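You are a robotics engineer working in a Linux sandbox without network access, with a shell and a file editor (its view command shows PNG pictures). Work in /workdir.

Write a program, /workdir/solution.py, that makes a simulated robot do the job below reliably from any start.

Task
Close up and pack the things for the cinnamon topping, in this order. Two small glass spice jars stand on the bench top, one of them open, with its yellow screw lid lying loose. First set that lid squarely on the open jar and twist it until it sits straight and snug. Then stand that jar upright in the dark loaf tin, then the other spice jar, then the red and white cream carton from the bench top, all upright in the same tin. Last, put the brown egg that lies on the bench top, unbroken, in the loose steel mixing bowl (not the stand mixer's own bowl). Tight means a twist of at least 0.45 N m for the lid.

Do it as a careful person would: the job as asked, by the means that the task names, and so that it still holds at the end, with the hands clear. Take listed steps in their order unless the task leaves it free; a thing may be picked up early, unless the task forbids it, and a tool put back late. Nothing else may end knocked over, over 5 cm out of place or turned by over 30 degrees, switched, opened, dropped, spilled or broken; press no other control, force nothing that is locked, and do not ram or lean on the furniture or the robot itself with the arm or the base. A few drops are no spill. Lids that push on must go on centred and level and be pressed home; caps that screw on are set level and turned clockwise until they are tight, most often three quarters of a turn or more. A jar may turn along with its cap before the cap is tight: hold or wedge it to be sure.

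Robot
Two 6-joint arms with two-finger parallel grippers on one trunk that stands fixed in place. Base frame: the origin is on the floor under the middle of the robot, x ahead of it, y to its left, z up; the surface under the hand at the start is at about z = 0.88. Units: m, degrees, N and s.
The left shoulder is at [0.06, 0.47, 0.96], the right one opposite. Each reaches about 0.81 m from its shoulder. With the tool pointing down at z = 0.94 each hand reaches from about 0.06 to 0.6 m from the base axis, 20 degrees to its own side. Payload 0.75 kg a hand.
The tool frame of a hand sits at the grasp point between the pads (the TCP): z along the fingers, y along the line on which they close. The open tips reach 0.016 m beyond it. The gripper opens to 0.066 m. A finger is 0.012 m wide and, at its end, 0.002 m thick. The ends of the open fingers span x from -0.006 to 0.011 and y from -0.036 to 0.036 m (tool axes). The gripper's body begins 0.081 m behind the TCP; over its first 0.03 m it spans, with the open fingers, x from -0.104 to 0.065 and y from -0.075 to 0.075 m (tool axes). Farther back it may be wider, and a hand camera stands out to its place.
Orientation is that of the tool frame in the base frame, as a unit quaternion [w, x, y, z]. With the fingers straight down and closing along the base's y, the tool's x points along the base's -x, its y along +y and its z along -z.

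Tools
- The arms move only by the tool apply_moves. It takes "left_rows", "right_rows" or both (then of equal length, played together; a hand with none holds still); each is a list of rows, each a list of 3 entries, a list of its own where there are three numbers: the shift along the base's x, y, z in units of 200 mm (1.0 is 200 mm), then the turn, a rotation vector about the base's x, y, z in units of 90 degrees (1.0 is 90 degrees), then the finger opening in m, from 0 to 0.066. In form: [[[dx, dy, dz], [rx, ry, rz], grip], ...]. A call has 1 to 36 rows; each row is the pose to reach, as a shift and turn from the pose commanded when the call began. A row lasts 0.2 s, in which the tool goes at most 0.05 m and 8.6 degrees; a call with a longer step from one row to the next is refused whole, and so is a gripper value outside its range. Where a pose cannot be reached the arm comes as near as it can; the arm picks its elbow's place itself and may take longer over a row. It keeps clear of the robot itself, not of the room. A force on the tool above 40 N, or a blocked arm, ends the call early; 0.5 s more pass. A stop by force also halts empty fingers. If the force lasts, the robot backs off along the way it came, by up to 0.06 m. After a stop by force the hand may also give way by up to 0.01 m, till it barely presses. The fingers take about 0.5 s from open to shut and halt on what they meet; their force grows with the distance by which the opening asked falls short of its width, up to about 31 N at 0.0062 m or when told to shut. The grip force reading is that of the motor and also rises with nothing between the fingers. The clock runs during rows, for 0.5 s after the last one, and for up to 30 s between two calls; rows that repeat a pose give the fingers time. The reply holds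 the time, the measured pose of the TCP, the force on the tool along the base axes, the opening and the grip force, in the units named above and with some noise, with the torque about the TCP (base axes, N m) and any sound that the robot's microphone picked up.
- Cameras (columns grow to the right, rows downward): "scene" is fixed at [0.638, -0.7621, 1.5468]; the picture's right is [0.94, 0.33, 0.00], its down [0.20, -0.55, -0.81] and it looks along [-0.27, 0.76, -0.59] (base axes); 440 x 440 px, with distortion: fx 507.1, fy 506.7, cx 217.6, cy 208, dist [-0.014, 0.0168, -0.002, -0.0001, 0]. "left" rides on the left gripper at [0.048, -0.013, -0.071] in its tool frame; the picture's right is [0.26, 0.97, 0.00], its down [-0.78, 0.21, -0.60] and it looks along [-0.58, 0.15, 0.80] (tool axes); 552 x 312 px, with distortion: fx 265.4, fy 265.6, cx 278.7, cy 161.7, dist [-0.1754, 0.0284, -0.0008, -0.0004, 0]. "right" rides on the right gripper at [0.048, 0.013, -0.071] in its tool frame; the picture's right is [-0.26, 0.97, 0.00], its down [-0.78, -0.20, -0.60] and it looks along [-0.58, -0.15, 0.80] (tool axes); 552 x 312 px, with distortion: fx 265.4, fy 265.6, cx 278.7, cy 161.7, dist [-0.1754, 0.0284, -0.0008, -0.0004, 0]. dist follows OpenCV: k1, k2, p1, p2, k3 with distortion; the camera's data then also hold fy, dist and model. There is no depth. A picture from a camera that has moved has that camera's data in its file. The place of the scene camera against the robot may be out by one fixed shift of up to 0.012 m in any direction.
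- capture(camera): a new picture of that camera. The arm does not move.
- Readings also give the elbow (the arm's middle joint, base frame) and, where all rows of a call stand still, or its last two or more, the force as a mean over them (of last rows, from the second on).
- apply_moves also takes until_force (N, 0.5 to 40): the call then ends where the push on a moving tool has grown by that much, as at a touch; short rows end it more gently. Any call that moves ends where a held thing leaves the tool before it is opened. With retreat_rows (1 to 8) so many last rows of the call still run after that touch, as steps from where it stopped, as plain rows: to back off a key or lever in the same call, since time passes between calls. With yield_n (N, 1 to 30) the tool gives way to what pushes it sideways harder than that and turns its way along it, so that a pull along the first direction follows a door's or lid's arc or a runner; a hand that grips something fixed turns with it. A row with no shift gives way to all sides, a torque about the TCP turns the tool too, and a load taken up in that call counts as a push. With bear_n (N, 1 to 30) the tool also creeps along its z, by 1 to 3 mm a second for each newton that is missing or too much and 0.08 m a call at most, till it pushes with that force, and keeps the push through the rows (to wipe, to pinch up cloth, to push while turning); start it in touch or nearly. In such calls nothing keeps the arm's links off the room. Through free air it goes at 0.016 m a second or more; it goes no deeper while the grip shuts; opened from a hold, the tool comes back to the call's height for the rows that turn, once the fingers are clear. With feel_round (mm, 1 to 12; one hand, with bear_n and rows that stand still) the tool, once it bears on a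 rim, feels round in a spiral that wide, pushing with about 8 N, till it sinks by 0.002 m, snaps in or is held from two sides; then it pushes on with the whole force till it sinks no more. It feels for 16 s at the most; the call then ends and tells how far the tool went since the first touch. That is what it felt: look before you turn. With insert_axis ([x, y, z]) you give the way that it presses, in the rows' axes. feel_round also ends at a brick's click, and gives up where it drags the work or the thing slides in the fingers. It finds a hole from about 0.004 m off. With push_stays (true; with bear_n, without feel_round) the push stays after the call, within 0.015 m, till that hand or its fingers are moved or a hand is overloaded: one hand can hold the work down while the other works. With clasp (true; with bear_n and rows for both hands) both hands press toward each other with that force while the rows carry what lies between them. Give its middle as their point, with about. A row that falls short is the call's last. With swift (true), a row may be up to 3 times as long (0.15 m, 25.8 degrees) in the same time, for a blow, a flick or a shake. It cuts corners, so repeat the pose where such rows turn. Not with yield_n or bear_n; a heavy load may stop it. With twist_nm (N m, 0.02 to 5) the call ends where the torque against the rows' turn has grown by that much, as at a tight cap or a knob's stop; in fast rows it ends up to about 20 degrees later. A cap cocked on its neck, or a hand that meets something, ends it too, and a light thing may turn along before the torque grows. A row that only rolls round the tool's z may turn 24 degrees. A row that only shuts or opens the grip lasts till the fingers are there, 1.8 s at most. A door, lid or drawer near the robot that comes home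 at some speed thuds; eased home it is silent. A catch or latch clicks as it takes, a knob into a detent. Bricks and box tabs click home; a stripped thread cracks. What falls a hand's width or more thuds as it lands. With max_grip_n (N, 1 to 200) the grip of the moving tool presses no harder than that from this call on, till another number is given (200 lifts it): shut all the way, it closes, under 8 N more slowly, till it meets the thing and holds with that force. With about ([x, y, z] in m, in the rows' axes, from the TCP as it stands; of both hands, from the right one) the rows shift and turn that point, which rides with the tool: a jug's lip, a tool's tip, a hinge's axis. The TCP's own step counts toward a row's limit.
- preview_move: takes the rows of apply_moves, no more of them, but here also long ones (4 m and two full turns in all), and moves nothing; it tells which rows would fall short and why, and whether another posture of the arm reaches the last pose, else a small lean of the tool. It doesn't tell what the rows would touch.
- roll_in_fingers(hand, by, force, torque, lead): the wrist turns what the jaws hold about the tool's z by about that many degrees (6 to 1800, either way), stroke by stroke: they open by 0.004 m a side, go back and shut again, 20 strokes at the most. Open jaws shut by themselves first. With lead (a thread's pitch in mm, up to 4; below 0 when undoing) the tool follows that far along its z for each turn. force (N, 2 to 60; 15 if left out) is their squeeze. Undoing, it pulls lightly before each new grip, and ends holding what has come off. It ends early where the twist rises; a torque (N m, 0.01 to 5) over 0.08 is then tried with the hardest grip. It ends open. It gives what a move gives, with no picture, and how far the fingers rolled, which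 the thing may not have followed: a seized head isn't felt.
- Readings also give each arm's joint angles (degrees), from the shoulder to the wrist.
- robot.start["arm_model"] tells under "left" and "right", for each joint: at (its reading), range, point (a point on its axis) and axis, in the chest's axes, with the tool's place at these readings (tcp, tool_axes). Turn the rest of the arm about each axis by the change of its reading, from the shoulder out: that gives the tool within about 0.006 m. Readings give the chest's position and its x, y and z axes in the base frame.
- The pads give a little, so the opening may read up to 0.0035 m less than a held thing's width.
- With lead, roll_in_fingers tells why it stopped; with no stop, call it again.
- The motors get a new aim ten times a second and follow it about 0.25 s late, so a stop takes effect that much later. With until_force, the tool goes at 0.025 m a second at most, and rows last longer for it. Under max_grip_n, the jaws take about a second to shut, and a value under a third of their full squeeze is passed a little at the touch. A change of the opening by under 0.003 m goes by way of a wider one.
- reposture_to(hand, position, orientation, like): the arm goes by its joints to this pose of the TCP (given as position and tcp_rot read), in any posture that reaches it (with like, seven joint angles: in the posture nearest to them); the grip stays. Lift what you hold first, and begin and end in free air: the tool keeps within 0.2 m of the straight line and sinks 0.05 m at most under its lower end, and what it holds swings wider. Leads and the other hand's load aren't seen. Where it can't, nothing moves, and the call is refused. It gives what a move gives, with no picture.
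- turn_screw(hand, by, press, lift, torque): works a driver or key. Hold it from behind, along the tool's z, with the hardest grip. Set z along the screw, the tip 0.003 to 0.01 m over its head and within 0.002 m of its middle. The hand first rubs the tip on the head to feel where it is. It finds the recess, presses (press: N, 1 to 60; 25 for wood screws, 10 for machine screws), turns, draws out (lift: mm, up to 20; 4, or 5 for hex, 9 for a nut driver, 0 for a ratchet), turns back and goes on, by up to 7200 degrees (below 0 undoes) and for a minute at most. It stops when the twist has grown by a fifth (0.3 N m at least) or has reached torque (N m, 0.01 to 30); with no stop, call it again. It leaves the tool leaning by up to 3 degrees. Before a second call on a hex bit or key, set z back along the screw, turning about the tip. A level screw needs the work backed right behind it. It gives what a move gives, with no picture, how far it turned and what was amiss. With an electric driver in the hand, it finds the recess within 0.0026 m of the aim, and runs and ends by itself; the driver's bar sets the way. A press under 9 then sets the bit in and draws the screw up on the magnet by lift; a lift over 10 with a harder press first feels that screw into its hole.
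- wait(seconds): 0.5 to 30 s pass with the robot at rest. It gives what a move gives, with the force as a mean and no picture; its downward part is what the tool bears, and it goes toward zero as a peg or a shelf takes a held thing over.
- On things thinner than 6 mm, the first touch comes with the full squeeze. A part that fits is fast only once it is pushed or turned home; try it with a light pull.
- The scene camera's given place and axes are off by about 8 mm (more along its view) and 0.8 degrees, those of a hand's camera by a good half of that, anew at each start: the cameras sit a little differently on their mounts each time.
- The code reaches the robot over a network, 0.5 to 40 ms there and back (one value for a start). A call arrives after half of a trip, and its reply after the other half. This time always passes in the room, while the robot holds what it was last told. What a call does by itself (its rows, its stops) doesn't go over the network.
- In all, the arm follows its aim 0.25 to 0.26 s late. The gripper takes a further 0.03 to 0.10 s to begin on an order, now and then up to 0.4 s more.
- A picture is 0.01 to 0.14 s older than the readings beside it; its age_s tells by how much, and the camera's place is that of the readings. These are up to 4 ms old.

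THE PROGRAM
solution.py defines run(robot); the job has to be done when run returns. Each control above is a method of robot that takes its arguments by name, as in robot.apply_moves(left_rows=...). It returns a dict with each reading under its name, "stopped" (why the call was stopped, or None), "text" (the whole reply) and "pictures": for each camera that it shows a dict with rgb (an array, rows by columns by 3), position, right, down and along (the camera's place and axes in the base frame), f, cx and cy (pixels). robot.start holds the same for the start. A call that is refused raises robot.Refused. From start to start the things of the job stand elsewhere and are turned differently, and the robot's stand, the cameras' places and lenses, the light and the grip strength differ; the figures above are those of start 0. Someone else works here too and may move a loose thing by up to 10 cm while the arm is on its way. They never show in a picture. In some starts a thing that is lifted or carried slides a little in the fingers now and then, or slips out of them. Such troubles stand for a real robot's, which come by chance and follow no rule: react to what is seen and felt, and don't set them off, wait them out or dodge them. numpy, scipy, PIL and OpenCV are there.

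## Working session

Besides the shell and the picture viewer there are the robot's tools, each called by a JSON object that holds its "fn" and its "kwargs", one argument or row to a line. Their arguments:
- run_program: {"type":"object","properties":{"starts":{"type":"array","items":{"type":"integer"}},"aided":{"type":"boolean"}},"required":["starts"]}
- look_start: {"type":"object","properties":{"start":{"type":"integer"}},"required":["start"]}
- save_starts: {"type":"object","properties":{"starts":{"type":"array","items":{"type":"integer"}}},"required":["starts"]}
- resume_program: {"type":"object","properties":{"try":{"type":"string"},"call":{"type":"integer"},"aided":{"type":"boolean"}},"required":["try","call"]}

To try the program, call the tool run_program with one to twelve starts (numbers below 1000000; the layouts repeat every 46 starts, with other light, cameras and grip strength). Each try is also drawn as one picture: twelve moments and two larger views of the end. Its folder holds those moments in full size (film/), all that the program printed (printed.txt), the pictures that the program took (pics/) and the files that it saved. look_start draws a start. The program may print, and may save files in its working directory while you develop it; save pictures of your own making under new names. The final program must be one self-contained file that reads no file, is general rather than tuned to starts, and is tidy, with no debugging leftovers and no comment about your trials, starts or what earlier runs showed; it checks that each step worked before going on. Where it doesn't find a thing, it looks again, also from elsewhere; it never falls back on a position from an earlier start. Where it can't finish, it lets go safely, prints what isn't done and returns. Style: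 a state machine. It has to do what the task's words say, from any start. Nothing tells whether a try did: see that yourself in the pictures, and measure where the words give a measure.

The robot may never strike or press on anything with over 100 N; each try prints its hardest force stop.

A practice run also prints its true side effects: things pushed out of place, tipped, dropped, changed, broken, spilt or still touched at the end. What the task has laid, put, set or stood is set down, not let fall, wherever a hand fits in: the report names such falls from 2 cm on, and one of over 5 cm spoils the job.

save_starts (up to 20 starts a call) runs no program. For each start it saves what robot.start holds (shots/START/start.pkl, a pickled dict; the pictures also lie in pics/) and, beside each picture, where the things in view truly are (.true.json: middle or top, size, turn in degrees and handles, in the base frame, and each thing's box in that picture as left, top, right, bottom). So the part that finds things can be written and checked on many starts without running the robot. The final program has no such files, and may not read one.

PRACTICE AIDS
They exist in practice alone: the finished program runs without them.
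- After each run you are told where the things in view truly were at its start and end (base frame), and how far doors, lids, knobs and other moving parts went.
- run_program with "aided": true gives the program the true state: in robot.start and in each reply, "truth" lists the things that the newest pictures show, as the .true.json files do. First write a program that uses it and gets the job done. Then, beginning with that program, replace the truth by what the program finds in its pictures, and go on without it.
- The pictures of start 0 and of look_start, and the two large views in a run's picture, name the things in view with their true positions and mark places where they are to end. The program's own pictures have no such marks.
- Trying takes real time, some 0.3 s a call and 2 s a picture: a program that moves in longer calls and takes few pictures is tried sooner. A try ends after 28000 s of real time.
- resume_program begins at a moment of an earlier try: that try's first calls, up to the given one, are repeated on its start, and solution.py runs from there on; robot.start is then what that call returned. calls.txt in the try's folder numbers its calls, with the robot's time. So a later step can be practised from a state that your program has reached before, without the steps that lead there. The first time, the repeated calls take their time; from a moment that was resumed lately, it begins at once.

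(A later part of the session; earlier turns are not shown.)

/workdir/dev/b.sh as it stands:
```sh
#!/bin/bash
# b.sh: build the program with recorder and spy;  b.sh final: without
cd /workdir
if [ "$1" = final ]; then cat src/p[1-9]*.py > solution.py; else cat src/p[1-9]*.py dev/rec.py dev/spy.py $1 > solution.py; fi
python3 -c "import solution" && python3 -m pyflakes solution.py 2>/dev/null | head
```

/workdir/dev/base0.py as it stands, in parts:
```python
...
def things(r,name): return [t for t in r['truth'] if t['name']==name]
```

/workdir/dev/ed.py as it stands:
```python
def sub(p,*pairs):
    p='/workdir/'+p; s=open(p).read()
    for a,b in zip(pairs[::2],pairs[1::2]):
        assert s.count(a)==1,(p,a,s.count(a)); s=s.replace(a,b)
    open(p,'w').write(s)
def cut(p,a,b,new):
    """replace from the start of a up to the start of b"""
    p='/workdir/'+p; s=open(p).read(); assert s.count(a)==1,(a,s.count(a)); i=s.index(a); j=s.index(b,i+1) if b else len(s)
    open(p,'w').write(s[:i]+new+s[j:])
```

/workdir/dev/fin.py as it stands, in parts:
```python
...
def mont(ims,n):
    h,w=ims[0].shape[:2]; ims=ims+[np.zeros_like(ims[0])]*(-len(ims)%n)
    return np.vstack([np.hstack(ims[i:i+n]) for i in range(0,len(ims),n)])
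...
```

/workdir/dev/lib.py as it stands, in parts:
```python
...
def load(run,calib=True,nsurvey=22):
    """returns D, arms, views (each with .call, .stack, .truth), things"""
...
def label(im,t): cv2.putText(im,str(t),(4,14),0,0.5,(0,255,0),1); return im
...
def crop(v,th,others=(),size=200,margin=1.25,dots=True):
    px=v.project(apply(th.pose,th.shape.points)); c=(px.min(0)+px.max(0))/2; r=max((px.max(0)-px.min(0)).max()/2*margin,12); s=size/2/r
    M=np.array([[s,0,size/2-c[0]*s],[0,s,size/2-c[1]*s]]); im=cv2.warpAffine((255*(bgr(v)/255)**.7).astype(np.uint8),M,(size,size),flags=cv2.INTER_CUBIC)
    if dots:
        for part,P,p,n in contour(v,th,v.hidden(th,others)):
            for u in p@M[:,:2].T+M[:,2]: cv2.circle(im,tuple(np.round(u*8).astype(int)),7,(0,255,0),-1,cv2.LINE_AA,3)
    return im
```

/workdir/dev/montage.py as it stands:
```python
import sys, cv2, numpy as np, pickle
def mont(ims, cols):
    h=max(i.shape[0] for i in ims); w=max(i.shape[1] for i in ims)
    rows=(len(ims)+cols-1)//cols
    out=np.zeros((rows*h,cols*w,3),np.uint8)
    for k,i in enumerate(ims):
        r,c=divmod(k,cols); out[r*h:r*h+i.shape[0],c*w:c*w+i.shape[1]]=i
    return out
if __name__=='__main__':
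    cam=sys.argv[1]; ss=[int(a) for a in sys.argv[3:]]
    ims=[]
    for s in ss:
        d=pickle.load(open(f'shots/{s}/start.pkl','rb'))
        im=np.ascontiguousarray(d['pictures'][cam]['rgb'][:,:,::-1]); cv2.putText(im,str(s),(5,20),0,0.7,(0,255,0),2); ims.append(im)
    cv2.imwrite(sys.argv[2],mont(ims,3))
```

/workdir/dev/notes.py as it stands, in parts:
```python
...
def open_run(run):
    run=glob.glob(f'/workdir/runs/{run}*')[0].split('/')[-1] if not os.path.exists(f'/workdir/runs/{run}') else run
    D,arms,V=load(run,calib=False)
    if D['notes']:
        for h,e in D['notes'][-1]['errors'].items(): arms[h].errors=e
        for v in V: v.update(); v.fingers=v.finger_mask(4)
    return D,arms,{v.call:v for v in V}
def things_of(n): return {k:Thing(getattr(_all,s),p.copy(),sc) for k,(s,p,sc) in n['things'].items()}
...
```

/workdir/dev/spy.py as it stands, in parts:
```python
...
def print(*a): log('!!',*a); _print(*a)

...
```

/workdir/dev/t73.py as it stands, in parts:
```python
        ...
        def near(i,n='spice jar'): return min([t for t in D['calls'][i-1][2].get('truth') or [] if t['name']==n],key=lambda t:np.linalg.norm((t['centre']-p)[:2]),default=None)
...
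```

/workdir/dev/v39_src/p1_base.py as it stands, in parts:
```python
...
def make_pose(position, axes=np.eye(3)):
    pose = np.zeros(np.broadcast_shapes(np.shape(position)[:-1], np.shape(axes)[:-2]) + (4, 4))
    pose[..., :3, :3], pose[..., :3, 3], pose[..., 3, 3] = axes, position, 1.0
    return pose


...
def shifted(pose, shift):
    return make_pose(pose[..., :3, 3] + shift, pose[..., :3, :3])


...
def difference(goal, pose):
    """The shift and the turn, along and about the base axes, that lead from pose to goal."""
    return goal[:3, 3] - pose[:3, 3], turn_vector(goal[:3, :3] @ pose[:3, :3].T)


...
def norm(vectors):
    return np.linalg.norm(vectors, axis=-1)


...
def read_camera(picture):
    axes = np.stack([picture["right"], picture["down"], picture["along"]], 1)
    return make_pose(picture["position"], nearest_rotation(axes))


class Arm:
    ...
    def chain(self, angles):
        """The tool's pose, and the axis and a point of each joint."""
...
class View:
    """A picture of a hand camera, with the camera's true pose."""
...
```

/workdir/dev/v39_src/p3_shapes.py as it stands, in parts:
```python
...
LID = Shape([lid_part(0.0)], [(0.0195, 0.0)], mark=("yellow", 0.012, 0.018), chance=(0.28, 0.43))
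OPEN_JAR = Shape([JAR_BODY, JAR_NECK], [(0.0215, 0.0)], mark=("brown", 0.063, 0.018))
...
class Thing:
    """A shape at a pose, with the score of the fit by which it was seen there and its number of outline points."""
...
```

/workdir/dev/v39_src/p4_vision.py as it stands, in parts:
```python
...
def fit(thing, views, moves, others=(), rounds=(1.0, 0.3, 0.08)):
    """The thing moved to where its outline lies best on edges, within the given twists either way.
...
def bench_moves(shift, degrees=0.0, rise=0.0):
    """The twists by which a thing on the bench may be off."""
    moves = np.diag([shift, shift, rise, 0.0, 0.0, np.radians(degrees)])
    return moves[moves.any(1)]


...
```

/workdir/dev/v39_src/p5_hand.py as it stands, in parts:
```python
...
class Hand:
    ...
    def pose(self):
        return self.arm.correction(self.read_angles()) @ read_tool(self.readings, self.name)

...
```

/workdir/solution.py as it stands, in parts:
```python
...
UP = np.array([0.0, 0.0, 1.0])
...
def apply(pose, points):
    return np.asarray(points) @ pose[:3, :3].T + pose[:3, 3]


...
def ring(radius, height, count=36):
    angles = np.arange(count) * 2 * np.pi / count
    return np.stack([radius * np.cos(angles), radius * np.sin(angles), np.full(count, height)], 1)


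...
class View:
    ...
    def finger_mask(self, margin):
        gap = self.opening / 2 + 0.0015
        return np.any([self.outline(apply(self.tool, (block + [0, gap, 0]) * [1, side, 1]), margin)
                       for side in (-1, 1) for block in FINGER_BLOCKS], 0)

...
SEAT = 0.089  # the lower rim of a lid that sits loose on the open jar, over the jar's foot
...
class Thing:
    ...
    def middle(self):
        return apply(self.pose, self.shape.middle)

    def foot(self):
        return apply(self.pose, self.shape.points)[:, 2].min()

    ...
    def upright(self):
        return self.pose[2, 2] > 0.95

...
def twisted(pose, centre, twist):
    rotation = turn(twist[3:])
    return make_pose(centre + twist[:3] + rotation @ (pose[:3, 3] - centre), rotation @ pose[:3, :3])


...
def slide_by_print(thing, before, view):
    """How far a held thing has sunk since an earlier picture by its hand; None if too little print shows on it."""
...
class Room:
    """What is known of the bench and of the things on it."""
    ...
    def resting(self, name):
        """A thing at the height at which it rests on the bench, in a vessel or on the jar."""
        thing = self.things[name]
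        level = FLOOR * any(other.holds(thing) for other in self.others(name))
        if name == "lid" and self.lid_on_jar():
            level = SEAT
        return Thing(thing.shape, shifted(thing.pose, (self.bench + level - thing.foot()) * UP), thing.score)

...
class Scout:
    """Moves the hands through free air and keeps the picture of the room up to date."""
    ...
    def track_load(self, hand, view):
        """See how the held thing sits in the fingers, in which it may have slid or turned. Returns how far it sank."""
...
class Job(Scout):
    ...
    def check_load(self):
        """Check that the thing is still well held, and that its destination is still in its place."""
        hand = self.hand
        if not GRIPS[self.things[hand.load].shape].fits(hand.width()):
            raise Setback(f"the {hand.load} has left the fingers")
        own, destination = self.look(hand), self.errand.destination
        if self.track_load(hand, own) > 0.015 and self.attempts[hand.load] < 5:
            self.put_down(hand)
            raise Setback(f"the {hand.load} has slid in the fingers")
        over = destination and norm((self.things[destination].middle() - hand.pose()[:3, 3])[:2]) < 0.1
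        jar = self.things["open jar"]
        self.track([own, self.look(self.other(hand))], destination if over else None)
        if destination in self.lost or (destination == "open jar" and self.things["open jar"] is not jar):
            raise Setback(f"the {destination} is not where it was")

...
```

```bash
cd /workdir && grep -n "^class View" -A52 solution.py; grep -n "^def fit" -A42 solution.py; grep -n "SEEN =" solution.py; cat dev/lib.py | head -40; cat runs/053_start138004/pics/088_right.json; grep -n "    def look" -A10 solution.py | head -30
```

```text
214:class View:
215-    """A picture of a hand camera, with the camera's true pose."""
216-
217-    def __init__(self, picture, arm, read_angles, opening):
218-        self.arm, self.read_angles, self.opening = arm, read_angles, opening
219-        self.rgb = np.asarray(picture["rgb"])
220-        self.lens = np.array([[picture["f"], 0, picture["cx"]],
221-                              [0, picture.get("fy", picture["f"]), picture["cy"]], [0, 0, 1]])
222-        self.distortion = np.asarray(picture.get("dist", np.zeros(5)), float)
223-        self.read_pose = read_camera(picture)
224-        self.update()
225-        smooth = cv2.GaussianBlur(self.rgb.astype(np.float32), (0, 0), 0.7)
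226-        self.channels = smooth @ np.float32([[0.4, 1.5, 0.0], [0.45, -1.5, 0.8], [0.15, 0.0, -0.8]])
227-        self.colours = colour_maps(smooth)
228-        self.fingers, self.other_hand = self.finger_mask(4), []
229-
230-    def update(self):
231-        seat = self.arm.correction(self.read_angles) @ self.read_pose
232-        self.pose = seat @ self.arm.mount_error()
233-        self.position = self.pose[:3, 3]
234-        self.tool = seat @ np.linalg.inv(self.arm.mount)
235-
236-    def project(self, points):
237-        """Pixels of points; those behind or far beside the camera land outside the picture."""
238-        local = (np.asarray(points) - self.position) @ self.pose[:3, :3]
239-        flat = local[..., :2] / np.maximum(local[..., 2:], 1e-4)
240-        flat = flat * np.minimum(1.0, 2.5 / np.maximum(norm(flat), 1e-9))[..., None]
241-        x, y = flat[..., 0], flat[..., 1]
242-        k1, k2, p1, p2, k3 = self.distortion
243-        r2 = x * x + y * y
244-        radial = 1 + r2 * (k1 + r2 * (k2 + r2 * k3))
245-        u = x * radial + 2 * p1 * x * y + p2 * (r2 + 2 * x * x)
246-        v = y * radial + p1 * (r2 + 2 * y * y) + 2 * p2 * x * y
247-        return np.stack([u, v], -1) * np.diag(self.lens)[:2] + self.lens[:2, 2]
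248-
249-    def local_rays(self, pixels):
250-        flat = cv2.undistortPointsIter(np.asarray(pixels, float).reshape(-1, 1, 2), self.lens, self.distortion,
251-                                       None, None, (cv2.TERM_CRITERIA_COUNT, 40, 0)).reshape(-1, 2)
252-        return unit(np.c_[flat, np.ones(len(flat))])
253-
254-    def outline(self, points, margin=0):
255-        """Mask of what the convex body with these points covers."""
256-        mask = np.zeros(self.rgb.shape[:2], np.uint8)
257-        hull = cv2.convexHull(np.round(self.project(points)).astype(np.int32))
258-        cv2.fillConvexPoly(mask, hull, 1)
259-        if margin:
260-            cv2.polylines(mask, [hull], True, 1, 2 * margin)
261-        return mask > 0
262-
263-    def finger_mask(self, margin):
264-        gap = self.opening / 2 + 0.0015
265-        return np.any([self.outline(apply(self.tool, (block + [0, gap, 0]) * [1, side, 1]), margin)
266-                       for side in (-1, 1) for block in FINGER_BLOCKS], 0)
557:def fit(thing, views, moves, others=(), rounds=(1.0, 0.3, 0.08)):
558-    """The thing moved to where its outline lies best on edges, within the given twists either way.
559-    Its score is the share of the outline that has edges; it is low where little of it is in view."""
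560-    views = sorted((view for view in views if view.may_show(thing)),
561-                   key=lambda view: norm(view.position - thing.middle()))[:8]
562-    masks = [view.hidden(thing, others) for view in views]
563-    thing, random = Thing(thing.shape, thing.pose), np.random.default_rng(0)
564-    for scale in rounds:
565-        tables = edge_tables(thing, views, masks, moves * scale)
566-        if not tables:
567-            return Thing(thing.shape, thing.pose)
568-        _, slopes, table = tables
569-        best, starts = np.zeros(len(moves)), np.arange(len(table)) * TABLE + TABLE // 2 + 0.5
570-        for spread in (1.0, 0.35, 0.12):
571-            trials = np.clip(best + spread * random.uniform(-1, 1, (50 * len(moves) + 50, len(moves))), -1, 1)
572-            trials[0] = best
573-            sums = table.ravel()[(starts + trials @ slopes.T).astype(int)].sum(1)
574-            best = trials[np.argmax(sums - 0.5 * (trials ** 2).sum(1))]
575-        thing.pose = twisted(thing.pose, thing.middle(), best @ moves * scale)
576-        thing.score, thing.shown = sums.max() / (len(table) + 12), len(table)
577-    return thing
578-
579-
580-def bench_moves(shift, degrees=0.0, rise=0.0):
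581-    """The twists by which a thing on the bench may be off."""
582-    moves = np.diag([shift, shift, rise, 0.0, 0.0, np.radians(degrees)])
583-    return moves[moves.any(1)]
584-
585-
586-def slide_by_print(thing, before, view):
587-    """How far a held thing has sunk since an earlier picture by its hand; None if too little print shows on it."""
588-    (rays, marks), (new_rays, new_marks) = find_features(before), find_features(view)
589-    rays, points = rays @ view.pose[:3, :3].T, np.tile(view.position, (len(rays), 1))
590-    for _ in range(20):
591-        points += thing.distance(points)[:, None] * rays
592-    old, new = np.nonzero((marks @ new_marks.T > 0.92) & (thing.distance(points) < 0.001)[:, None])
593-    slides = np.arange(-0.005, 0.07, 0.001)
594-    expected = unit((points[old] - slides[:, None, None] * UP - view.position) @ view.pose[:3, :3])
595-    votes = np.exp(-(norm(expected - new_rays[new]) / 0.04) ** 2).sum(1)
596-    return slides[votes.argmax()] if votes.max() > 12 else None
597-
598-
599-# ---------------------------------------------------------------------------------------------
1280:    SEEN = 0.38  # the score from which a fit is trusted as a measurement
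import glob,pickle,sys,os,time
_src=''.join(open(f).read() for f in sorted(glob.glob('/workdir/src/p[0-9]*.py')))
open('/workdir/dev/_all.py','w').write(_src)
from _all import *
from montage import mont
np.set_printoptions(precision=2,suppress=True,linewidth=200)
def load_old(run):
    D=pickle.load(open(f'/workdir/runs/{run}/log.pkl','rb')); arms={h:Arm(h,D['start']) for h in HANDS}
    V=[View(e['pic'],arms[e['cam']],np.radians(e['read'][e['cam']+'_joint angles'])[Arm.JOINTS],e['read'][e['cam']+'_width']) for e in D['log']]
    return D,arms,V
def load(run,calib=True,nsurvey=22):
    """returns D, arms, views (each with .call, .stack, .truth), things"""
    D=pickle.load(open(f'/workdir/runs/{run}/log.pkl','rb')); arms={h:Arm(h,D['start']) for h in HANDS}
    rd=dict(D['start']); V=[]; D['scene']=[]
    for k,(n,kw,r,st) in enumerate(D['calls']):
        if n=='capture':
            h=kw['camera']; p=dict(r['pictures'][h]); p['rgb']=cv2.imdecode(p['rgb'],1)
            if h=='scene': D['scene'].append(p); continue
            v=View(p,arms[h],np.radians(rd[h+'_joint angles'])[Arm.JOINTS],rd[h+'_width']); v.call=k+1; v.stack=st; v.truth=r.get('truth'); V.append(v)
        elif 'time' in r: rd.update(r)
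    if calib:
        f=f'/workdir/dev/cache/{run}.pkl'; os.makedirs('/workdir/dev/cache',exist_ok=True)
        if calib=='new' or not os.path.exists(f):
            calibrate(list(arms.values()),V[:nsurvey]); pickle.dump({h:a.errors for h,a in arms.items()},open(f,'wb'))
        for h,e in pickle.load(open(f,'rb')).items(): arms[h].errors=e
        for v in V: v.update(); v.fingers=v.finger_mask(4)
    return D,arms,V
def true_things(D):
    T={}
    for tr in [D['start'].get('truth')]+[c[2].get('truth') for c in D['calls'][:47]]:
        for t in tr or []:
            c=np.array(t.get('centre',t.get('top'))); n=t['name']
            if n=='lid': n='lid' if c[2]<.9 else 'jarlid' if c[2]<1 else 'cap'
            n={'single cream carton':'carton','loaf tin':'tin','tin':'x','steel mixing bowl':'bowl'}.get(n,n)
            T.setdefault(n+(f'{c[1]:.3f}' if n=='spice jar' else ''),(c,t.get('yaw'),t))
    for k in [k for k in T if k.startswith('spice')]:
        v=T.pop(k); T['jar2' if norm(v[0][:2]-T['jarlid'][0][:2])<.01 else 'jar1']=v
    return T
def bgr(v): return np.ascontiguousarray(v.rgb[:,:,::-1])
def draw(im,v,P,col=(0,255,0),s=1):
{"position": [0.2383, -0.177, 1.0824], "right": [-0.2649, 0.964, 0.0249], "down": [0.7904, 0.2022, 0.5782], "along": [0.5523, 0.1728, -0.8155], "f": 265.4, "cx": 278.7, "cy": 161.7, "fy": 265.6, "dist": [-0.1754, 0.0284, -0.0008, -0.0004, 0], "model": "radial", "age_s": 0.038}730:    def look(self):
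731-        picture = self.robot.capture(camera=self.name)["pictures"][self.name]
732-        return View(picture, self.arm, self.read_angles(), self.width())
733-
734-    def give(self, angles):
735-        """The sag and the dead band of each joint."""
736-        tool, axes, points = self.arm.chain(angles)
737-        weight_centre = 0.21 * points[2] + 0.36 * points[4] + 0.43 * apply(tool, [0.0, 0.0, -0.1])
738-        sag = self.COMPLIANCE * (axes * np.cross(UP, weight_centre - points)).sum(1)
739-        return sag, self.FRICTION + 0.52 * np.abs(sag)
740-
--
1292:    def look(self, hand):
1293-        view, other = hand.look(), self.other(hand)
1294-        view.other_hand = [carried(other.pose(), spheres) for spheres in (finger_spheres(other.width()), BODY_SPHERES)]
1295-        return view
1296-
1297-    def travel(self, hand, goal):
1298-        spheres = loaded_spheres(self.things[hand.load].shape, hand.grasp) if hand.load else gripper_spheres(OPEN)
1299-        path = plan_swing(self.room, hand, goal, spheres, self.other(hand), [hand.load])
1300-        if path is None:
1301-            raise Setback(f"the {hand.name} hand has no free way")
1302-        hand.run(path)
--
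1317:    def look_from(self, poses_of):
1318-        """Pictures by each free hand from those poses, listed by the given function, that it can get to."""
1319-        views = []
1320-        for hand in [hand for hand in self.hands if not hand.load]:
1321-            for pose in poses_of(hand):
1322-                with contextlib.suppress(Setback):
```

```bash
cd /workdir/dev && cat > t80.py <<'E'
from notes import *
import json
from scipy.optimize import least_squares
D,arms,V=open_run('054')
def mk(n):
    p=f'/workdir/runs/053_start138004/pics/{n}'; c=json.load(open(p+'.json')); c['rgb']=cv2.imread(p+'.png')[:,:,::-1].copy(); h=n.split('_')[1]
    P=read_camera(c); near=min([v for v in V.values() if v.arm.name==h],key=lambda v:norm(v.read_pose[:3,3]-P[:3,3])+.1*norm(difference(v.read_pose,P)[1]))
    a=arms[h]; off=np.linalg.inv(a.chain(near.read_angles)[0])@near.read_pose
    q=least_squares(lambda q:np.concatenate(difference(a.chain(q)[0]@off,P)),near.read_angles).x
    return View(c,a,q,.038 if n in('101_right','168_right','230_right') else .059)
W={n:mk(n) for n in ['082_right','085_left','086_right','088_right','101_right','156_right','168_right','219_right']}
N=[n for n in D['notes'] if n['name']=='open jar']; T=things_of(N[-1]); oth=[t for k,t in T.items() if k not in('open jar','lid')]
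good=T['open jar'].pose; print('good',good[:3,3]*1000)
ims=[]
for names in (['082_right','085_left','086_right'],['088_right'],['156_right'],['219_right'],['101_right']):
    for d in ([0,0],[-3,-1],[-6,-3],[-8,-4],[3,2]):
        th=Thing(OPEN_JAR,shifted(good,np.r_[d,0]/1000)); th.pose[2,3]=D['notes'][-1]['bench']
        o=oth+([Thing(LID,W[names[0]].tool@np.diag([-1,1,-1,1.])@make_pose([0,0,-.017]))] if names[0]=='101_right' else [])
        s=fit(th,[W[n] for n in names],bench_moves(.012,0,.003),o)
        print(names,d,((s.pose-good)[:3,3]*1000).round(1),round(float(s.score),2))
        if d in([0,0],[-6,-3]): ims.append(label(crop(W[names[0]],s,o,300,1.3),f'{names[0]} {d} {s.score:.2f}'))
cv2.imwrite('/workdir/m1.png',mont(ims,5))
E
timeout 100 python3 t80.py
```

```text
good [ 292.89 -160.43  880.12]
['082_right', '085_left', '086_right'] [0, 0] [-0.1 -0.6 -1.1] 0.68
['082_right', '085_left', '086_right'] [-3, -1] [-0.7 -1.2  0.3] 0.71
['082_right', '085_left', '086_right'] [-6, -3] [-0.5 -1.  -0.4] 0.7
['082_right', '085_left', '086_right'] [-8, -4] [-0.1 -0.6 -1.3] 0.67
['082_right', '085_left', '086_right'] [3, 2] [-0.3 -0.9 -0.5] 0.71
['088_right'] [0, 0] [-1.4 -0.5  0.6] 0.69
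['088_right'] [-3, -1] [-1.2 -0.5  0.2] 0.68
['088_right'] [-6, -3] [-1.  -0.6  0. ] 0.67
['088_right'] [-8, -4] [-1.  -1.  -2.5] 0.61
['088_right'] [3, 2] [-0.6 -0.4 -0.7] 0.63
['156_right'] [0, 0] [ 0.1 -1.4 -3. ] 0.63
['156_right'] [-3, -1] [ 0.2 -1.2 -3.6] 0.65
['156_right'] [-6, -3] [ 0.6 -0.7 -1.4] 0.63
['156_right'] [-8, -4] [ 0.5 -0.8 -1.3] 0.64
['156_right'] [3, 2] [ 0.4 -0.8 -1. ] 0.67
['219_right'] [0, 0] [ 0.1 -1.1 -3.2] 0.62
['219_right'] [-3, -1] [ 0.2 -1.2 -3.7] 0.63
['219_right'] [-6, -3] [-0.  -1.1 -3.4] 0.62
['219_right'] [-8, -4] [ 0.1 -1.4 -3.2] 0.63
['219_right'] [3, 2] [ 0.5 -0.9 -0.8] 0.64
['101_right'] [0, 0] [-1.6 -0.  -1.4] 0.64
['101_right'] [-3, -1] [-1.7 -0.1 -0.3] 0.64
['101_right'] [-6, -3] [-1.8 -0.2  0.4] 0.65
['101_right'] [-8, -4] [-1.4 -0.1 -2.5] 0.64
['101_right'] [3, 2] [-1.4 -0.  -3.3] 0.64
```

View /workdir/m1.png

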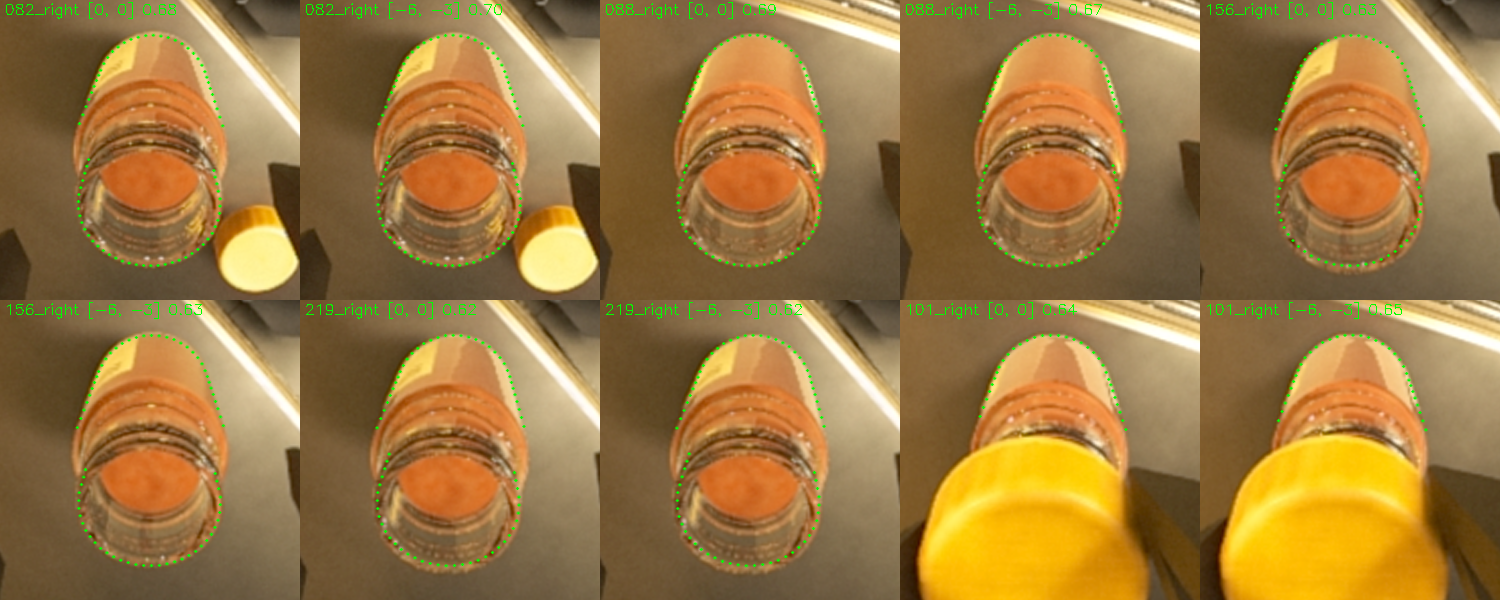

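```bash
cd /workdir && grep -n "    def put_down" -A22 solution.py; grep -n "^class Thing" -A42 solution.py; grep -n "^def make_pose" -A8 solution.py; grep -n "^def twisted" -A6 solution.py; grep -n "^def standing_goals" -A22 solution.py; grep -n "    def rests" -A10 solution.py; grep -n "let_go(\|\.resting(" solution.py; grep -n "    def get_clear" -A18 solution.py
cd dev && sed -i '/^ims=\[\]/,$d' t80.py && cat >> t80.py <<'E'
for n in ('088_right','156_right'):
  for ty in (-10,-7,-4,0,4,7,10):
    th=Thing(OPEN_JAR,good.copy()); th.pose=twisted(th.pose,th.middle(),np.r_[0,0,0,0,np.radians(ty),0]); th.pose=shifted(th.pose,(D['notes'][-1]['bench']-th.foot())*UP)
    s=fit(th,[W[n]],bench_moves(.012,0,.003),oth)
    print(n,ty,'seat error',((apply(s.pose,SEAT*UP)-apply(good,SEAT*UP))*1000).round(1),round(float(s.score),2))
# the look at the held jar that led to the put-down
class H: pass
L=[n for n in D['notes'] if n['kind']=='load' and n['name']=='open jar']
a,b=mk('072_right'),mk('076_right'); a.opening=b.opening=.0414; a.fingers=a.finger_mask(4); b.fingers=b.finger_mask(4)
h=H(); h.load='open jar'; h.pose=lambda:b.tool; h.load_view=a; h.grasp=np.linalg.inv(L[0]['pose'])@V[L[0]['views'][0]].tool
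j=H(); j.things={'open jar':Thing(OPEN_JAR,good.copy())}; j.SEEN=.38; j.room=H(); j.room.others=lambda n:oth
print('sank',Scout.track_load(j,h,b)); t=j.things['open jar']; print('axis',t.pose[:3,2]*1.0,np.degrees(np.arccos(t.pose[2,2])),t.score)
E
timeout 100 python3 t80.py
```

```text
1901:    def put_down(self, hand):
1902-        """Lower what the hand carries until something bears it."""
1903-        while self.carrying(hand):
1904-            level = hand.pose()[2, 3]
1905-            hand.move(shifted(hand.pose(), -0.015 * UP), step=0.006, free=False)
1906-            hand.aloft = hand.pose()[2, 3] < level - 0.004
1907-
1908-    def get_clear(self, hand):
1909-        """Open a hand that bears nothing and take it away from the things."""
1910-        name = hand.load
1911-        if not hand.grip:
1912-            self.let_go(hand)
1913-        if name:
1914-            self.things[name] = self.room.resting(name)
1915-        if hand.pose()[2, 3] < self.room.bench + 0.2:
1916-            self.withdraw(hand)
1917-
1918-    def recover(self):
1919-        """Go on with a thing that is still held, or put it aside; else get clear and look again."""
1920-        if not self.surveyed:
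1921-            return self.survey if self.tours < 3 else self.give_up
1922-        if self.carrying(self.hand):
1923-            self.attempts["carry"] += 1
453:class Thing:
454-    """A shape at a pose, with the score of the fit by which it was seen there and its number of outline points."""
455-
456-    def __init__(self, shape, pose, score=0.0):
457-        self.shape, self.pose, self.score, self.shown = shape, pose, score, 0
458-
459-    def middle(self):
460-        return apply(self.pose, self.shape.middle)
461-
462-    def foot(self):
463-        return apply(self.pose, self.shape.points)[:, 2].min()
464-
465-    def top(self):
466-        return apply(self.pose, self.shape.points)[:, 2].max()
467-
468-    def distance(self, points):
469-        return self.shape.distance((points - self.pose[:3, 3]) @ self.pose[:3, :3])
470-
471-    def upright(self):
472-        return self.pose[2, 2] > 0.95
473-
474-    def holds(self, other):
475-        """Whether this is a vessel with the other thing in it."""
476-        x, y, z = np.abs((other.middle() - self.pose[:3, 3]) @ self.pose[:3, :3])
477-        beyond = norm(np.maximum([x, y] - self.shape.half, 0.0))
478-        return self.shape.hollow and beyond < 0.7 * self.shape.profile[-1, 0] and z < other.shape.height / 2 + 0.04
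479-
480-
481-# ---------------------------------------------------------------------------------------------
482-# Fitting a shape to the edges in pictures
483-# ---------------------------------------------------------------------------------------------
484-
485-TABLE = 81  # cells across the outline in which edges are noted for each of its points
486-
487-
488-def sample(image, pixels):
489-    pixels = pixels.astype(np.float32)
490-    return cv2.remap(image, pixels[..., 0], pixels[..., 1], cv2.INTER_LINEAR, borderMode=cv2.BORDER_REPLICATE)
491-
492-
493-def contour(view, thing, blocked):
494-    """For each part, points of its outline that the view shows: (part, points, pixels, inward normals)."""
495-    eye, found = (view.position - thing.pose[:3, 3]) @ thing.pose[:3, :3], []
34:def make_pose(position, axes=np.eye(3)):
35-    pose = np.zeros(np.broadcast_shapes(np.shape(position)[:-1], np.shape(axes)[:-2]) + (4, 4))
36-    pose[..., :3, :3], pose[..., :3, 3], pose[..., 3, 3] = axes, position, 1.0
37-    return pose
38-
39-
40-def nearest_rotation(matrix):
41-    u, _, vt = np.linalg.svd(matrix)
42-    return u @ vt
534:def twisted(pose, centre, twist):
535-    rotation = turn(twist[3:])
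536-    return make_pose(centre + twist[:3] + rotation @ (pose[:3, 3] - centre), rotation @ pose[:3, :3])
537-
538-
539-def edge_tables(thing, views, masks, moves):
540-    """For every outline point: its view, how many table cells it shifts with each move, and its table
1107:def standing_goals(room, name, places, costs, yaw=0.0, count=4, skip=()):
1108-    """Upright poses of the thing, turned in every way, at the cheapest of the places where it has room."""
1109-    skin = room.things[name].shape.skin
1110-    goals = make_pose(np.asarray(places)[:, None], np.array([yawed(yaw + step) for step in AROUND]))
1111-    costs = np.asarray(costs)[:, None] + room.crowding([goals], skin[skin[:, 2] > 0.012], [name, *skip], False)
1112-    best = np.argsort(costs.min(1))[:count]
1113-    return goals[best].reshape(-1, 4, 4), costs[best].ravel()
1114-
1115-
1116-def tin_goals(room, name):
1117-    """Places in the tin. They are filled from the end that lies to the right and far from the robot."""
1118-    tin = room.things["tin"].pose
1119-    along = tin[:3, 0] * np.sign(tin[:3, 0] @ [-0.5, 1.0, 0.0])
1120-    steps = np.arange(-0.078, 0.079, 0.006)
1121-    costs = np.minimum(np.abs(steps - TIN_SLOTS[name]), 0.04) * 150
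1122-    return standing_goals(room, name, tin[:3, 3] + steps[:, None] * along + FLOOR * UP, costs, bearing(along))
1123-
1124-
1125-def hold_options(room, holder, places):
1126-    """For each place of the open jar, the cheapest level grasp from off the bench's edge, and its cost."""
1127-    axes = np.array([tool_axes(heading, 90) for heading in range(-50, -9, 5)])
1128-    tools = make_pose(places[:, None] + HOLD_HEIGHT * UP, axes)
1129-    way_in = [backed(tools, distance) for distance in (0.0, 0.03, HOLD_BACK)]
400:    def rests(self):
401-        """The ways in which the thing may come to rest: as it should, or, if it is tall, with its top along x."""
402-        lying = make_pose([-self.height / 2, 0.0, self.points[:, 0].max()], turn([0.0, np.pi / 2, 0.0]))
403-        return [np.eye(4), lying] if self.height > 0.08 and not self.hollow else [np.eye(4)]
404-
405-    def distance(self, points):
406-        """From points, given in the thing's own frame, to its surface; below zero inside it."""
407-        beyond = np.abs(points[..., :2]) - self.half
408-        radius = norm(np.maximum(beyond, 0.0)) + np.minimum(beyond.max(-1), 0.0)
409-        if not self.hollow:
410-            beyond = np.stack([radius - self.profile[:, 0].max(),
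1342:        thing = self.room.resting(name)
1524:        self.things.update({name: self.room.resting(name) for name in self.things})
1733:    def let_go(self, hand):
1758:        self.let_go(hand)
1771:        self.let_go(hand)
1792:        self.let_go(hand)
1872:        self.let_go(self.turner)
1892:        self.let_go(hand)
1912:            self.let_go(hand)
1914:            self.things[name] = self.room.resting(name)
1908:    def get_clear(self, hand):
1909-        """Open a hand that bears nothing and take it away from the things."""
1910-        name = hand.load
1911-        if not hand.grip:
1912-            self.let_go(hand)
1913-        if name:
1914-            self.things[name] = self.room.resting(name)
1915-        if hand.pose()[2, 3] < self.room.bench + 0.2:
1916-            self.withdraw(hand)
1917-
1918-    def recover(self):
1919-        """Go on with a thing that is still held, or put it aside; else get clear and look again."""
1920-        if not self.surveyed:
1921-            return self.survey if self.tours < 3 else self.give_up
1922-        if self.carrying(self.hand):
1923-            self.attempts["carry"] += 1
1924-            if self.attempts["carry"] > 2 or self.hand.load == "lid" or self.errand.destination in self.lost:
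1925-                self.errand = self.aside(self.hand.load)
1926-            if self.attempts["carry"] < 6:
good [ 292.89 -160.43  880.12]
088_right -10 seat error [ 1.7 -0.9 -2.9] 0.43
088_right -7 seat error [-10.7  -2.   -4.2] 0.52
088_right -4 seat error [-7.4 -0.5  2.7] 0.48
088_right 0 seat error [-1.4 -0.5  0.6] 0.69
088_right 4 seat error [ 2.4  0.  -4.2] 0.53
088_right 7 seat error [ 2.5 -0.1 -4.1] 0.45
088_right 10 seat error [11.1 -0.7  1.5] 0.39
156_right -10 seat error [ 1.7 -0.2 -2. ] 0.4
156_right -7 seat error [ 2.2  1.  -3.5] 0.43
156_right -4 seat error [ 1.6  0.3 -2.5] 0.48
156_right 0 seat error [ 0.1 -1.4 -3. ] 0.63
156_right 4 seat error [ 5.3 -0.7 -4.2] 0.44
156_right 7 seat error [-0.4 -3.2 -3.9] 0.35
156_right 10 seat error [-0.  -3.2 -3.8] 0.32
sank -0.00031216987163684706
axis [-0.01 -0.01  1.  ] 0.7792876805264306 0.6407395
```

```bash
cd /workdir && python3 - <<'E'
import sys,glob; sys.path.insert(0,'dev')
from ed import sub
def where(t): return [f for f in glob.glob('src/p[1-9]*.py') if t in open(f).read()][0]
a='''        """A thing at the height at which it rests on the bench, in a vessel or on the jar."""
        thing = self.things[name]
'''
sub(where(a),a,'''        """A thing as it rests on the bench, in a vessel or on the jar: at that height and, if it stands, level."""
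        thing = self.things[name]
        if thing.upright():
            righting = np.r_[0.0, 0.0, 0.0, np.cross(thing.pose[:3, 2], UP)]
            thing = Thing(thing.shape, twisted(thing.pose, thing.middle(), righting), thing.score)
''')
a='''        hand = self.hand
        for aside in [0.0, *ring(0.0014, 0.0, 6)]:
'''
sub(where(a),a,'''        hand, farther = self.hand, ring(0.003, 0.0, 12) if self.attempts["seat"] else []
        self.attempts["seat"] += 1
        for aside in [0.0, *ring(0.0014, 0.0, 6), *farther]:
''')
E
dev/b.sh final; diff dev/final_v39.py solution.py; awk 'length>120' solution.py; grep -n 'attempts\[' solution.py | grep -v "+= 1" | cut -c1-140; grep -n "self.attempts =" solution.py; sed -n 1512,1528p solution.py; grep -n "^def turn" -A5 solution.py
cd dev && sed -i '/^for n in (.088_right/,$d' t80.py && cat >> t80.py <<'E'
R=Room.__new__(Room); R.bench=D['notes'][-1]['bench']; R.things=dict(T)
for k,t in T.items(): print(k,np.abs(R.resting(k).pose-t.pose)[:3,:3].max().round(5),((R.resting(k).pose-t.pose)[:3,3]*1000).round(1))
for n in ('088_right','156_right'):
  for ty in (-15,-7,-4,0,4,10):
    th=Thing(OPEN_JAR,good.copy()); th.pose=twisted(th.pose,th.middle(),np.r_[0,0,0,0.02,np.radians(ty),0]); R.things['open jar']=th
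    s=fit(R.resting('open jar'),[W[n]],bench_moves(.012,0,.003),oth)
    print(n,ty,'seat error',((apply(s.pose,SEAT*UP)-apply(good,SEAT*UP))*1000).round(1),round(float(s.score),2))
class H: pass
L=[n for n in D['notes'] if n['kind']=='load' and n['name']=='open jar']
v=[mk(n) for n in ('070_right','072_right','076_right')]
for a in v: a.opening=.0414; a.fingers=a.finger_mask(4)
for trial in range(5):
    h=H(); h.load='open jar'; h.load_view=v[0]; P=[n for n in D['notes'] if n['kind']=='sight' and n['name']=='open jar'][0]['pose']
    h.grasp=np.linalg.inv(shifted(P,np.random.randn(3)*.0007))@v[0].tool
    j=H(); j.things={'open jar':Thing(OPEN_JAR,good.copy())}; j.SEEN=.38; j.room=H(); j.room.others=lambda n:oth
    for b in v[1:]:
        h.pose=lambda:b.tool; pr=slide_by_print(Thing(OPEN_JAR,b.tool@np.linalg.inv(h.grasp)),h.load_view,b)
        r=Scout.track_load(j,h,b); t=j.things['open jar']; print(trial,'print',pr,'sank',round(r,4),'tilt',np.degrees(np.arccos(t.pose[2,2])).round(1),t.pose[:3,2],round(float(t.score),2))
E
timeout 100 python3 t80.py
```

```text
919c919
<         """A thing at the height at which it rests on the bench, in a vessel or on the jar."""
---
>         """A thing as it rests on the bench, in a vessel or on the jar: at that height and, if it stands, level."""
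920a921,923
>         if thing.upright():
>             righting = np.r_[0.0, 0.0, 0.0, np.cross(thing.pose[:3, 2], UP)]
>             thing = Thing(thing.shape, twisted(thing.pose, thing.middle(), righting), thing.score)
1723,1724c1726,1728
<         hand = self.hand
<         for aside in [0.0, *ring(0.0014, 0.0, 6)]:
---
>         hand, farther = self.hand, ring(0.003, 0.0, 12) if self.attempts["seat"] else []
>         self.attempts["seat"] += 1
>         for aside in [0.0, *ring(0.0014, 0.0, 6), *farther]:
1493:                state = self.recover if self.attempts["recovery"] <= self.MOST_SETBACKS else self.give_up
1554:        if any(self.attempts["seek " + name] < 2 for name in self.lost):
1581:        if (in_reach and np.isfinite(pick_costs(room, hand, "egg").min())) or self.attempts["bowl"] > 3:
1584:        if near_goals[1].min() > 25 and not self.attempts["egg"]:
1593:        if self.attempts[errand.name] > self.MOST_ATTEMPTS or self.lost & {errand.name, errand.destination}:
1596:        limit = self.AWKWARD.get(errand.name, np.inf) if self.attempts[errand.name] < 3 else np.inf
1605:        self.hand, self.attempts["carry"] = self.transfer.hand, 0
1688:        if self.track_load(hand, own) > 0.015 and self.attempts[hand.load] < 5:
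1726:        hand, farther = self.hand, ring(0.003, 0.0, 12) if self.attempts["seat"] else []
1808:        if self.attempts["hold"] > 6:
1872:            self.tight = self.firm_up() > (self.TIGHT if self.attempts["firm up"] < 3 else self.ENOUGH)
1880:        if self.attempts["firm up"] > 4:
1928:            if self.attempts["carry"] > 2 or self.hand.load == "lid" or self.errand.destination in self.lost:
1930:            if self.attempts["carry"] < 6:
1483:        self.attempts = collections.Counter()

    # ----- States: looking and deciding -----

    def survey(self):
        """Calibrate the arms, then find the bench and everything on it."""
        views = self.overview = self.overview + self.tour()
        if calibrate([hand.arm for hand in self.hands], views) < 150:
            raise Setback("too little is seen to calibrate the arms")
        self.things.clear()
        for name in SHAPES:
            self.find(name, views, nearby=False)
        missing = [name for name in SHAPES if name not in self.things]
        if missing:
            raise Setback("not seen: " + ", ".join(missing))
        self.room.bench = np.median([thing.foot() for thing in self.things.values()])
        self.things.update({name: self.room.resting(name) for name in self.things})
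        self.room.edge, self.surveyed = Plan(views, self.room.bench).front_edge(), True
26:def turn(vector):
27-    return cv2.Rodrigues(np.asarray(vector, float))[0]
28-
29-
30:def turn_vector(matrix):
31-    return Rotation.from_matrix(matrix).as_rotvec()
32-
33-
34-def make_pose(position, axes=np.eye(3)):
35-    pose = np.zeros(np.broadcast_shapes(np.shape(position)[:-1], np.shape(axes)[:-2]) + (4, 4))
good [ 292.89 -160.43  880.12]
tin 0.0 [0. 0. 0.]
bowl 0.0 [0. 0. 0.]
carton 0.0 [0. 0. 0.]
other jar 0.0 [0. 0. 0.]
lid 0.01507 [   0.1    0.1 -125.1]
open jar 0.0 [ 0.   0.  -1.8]
egg 0.0 [0. 0. 0.]
088_right -15 seat error [-1.4 -0.6  0.6] 0.67
088_right -7 seat error [-1.5 -0.5  0.6] 0.69
088_right -4 seat error [-1.3 -0.6  0.6] 0.68
088_right 0 seat error [-1.4 -0.5  0.6] 0.69
088_right 4 seat error [-1.2 -0.5  0.4] 0.67
088_right 10 seat error [-1.1 -0.6  0.2] 0.68
156_right -15 seat error [ 0.  -1.3 -3.4] 0.64
156_right -7 seat error [ 0.2 -1.4 -3.1] 0.63
156_right -4 seat error [ 0.1 -1.3 -3. ] 0.63
156_right 0 seat error [ 0.1 -1.4 -3. ] 0.63
156_right 4 seat error [ 0.1 -1.4 -3. ] 0.63
156_right 10 seat error [ 0.1 -1.4 -3.1] 0.63
0 print 0.0 sank 0.0027 tilt 0.5 [ 0.   -0.01  1.  ] 0.63
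0 print 0.0 sank -0.0007 tilt 1.2 [-0.01 -0.02  1.  ] 0.6
1 print 0.0 sank 0.0004 tilt 0.5 [ 0.01 -0.    1.  ] 0.64
1 print 0.0 sank -0.0006 tilt 0.2 [0. 0. 1.] 0.63
2 print 0.0 sank 0.0006 tilt 0.8 [0.01 0.   1.  ] 0.62
2 print 0.0 sank -0.0008 tilt 0.4 [-0.   -0.01  1.  ] 0.63
3 print 0.0 sank 0.0006 tilt 0.4 [ 0.   -0.01  1.  ] 0.64
3 print 0.0 sank -0.0008 tilt 0.2 [-0. -0.  1.] 0.65
4 print 0.0 sank 0.0047 tilt 1.6 [-0.01 -0.02  1.  ] 0.66
4 print 0.0 sank 0.0003 tilt 2.3 [-0.02 -0.03  1.  ] 0.63
```

```bash
cd /workdir && cp solution.py dev/final_v40.py && mkdir -p dev/v40_src && cp src/p*.py dev/v40_src/ && tail -3 solution.py
```

```text
def run(robot):
    Job(robot).run()
```

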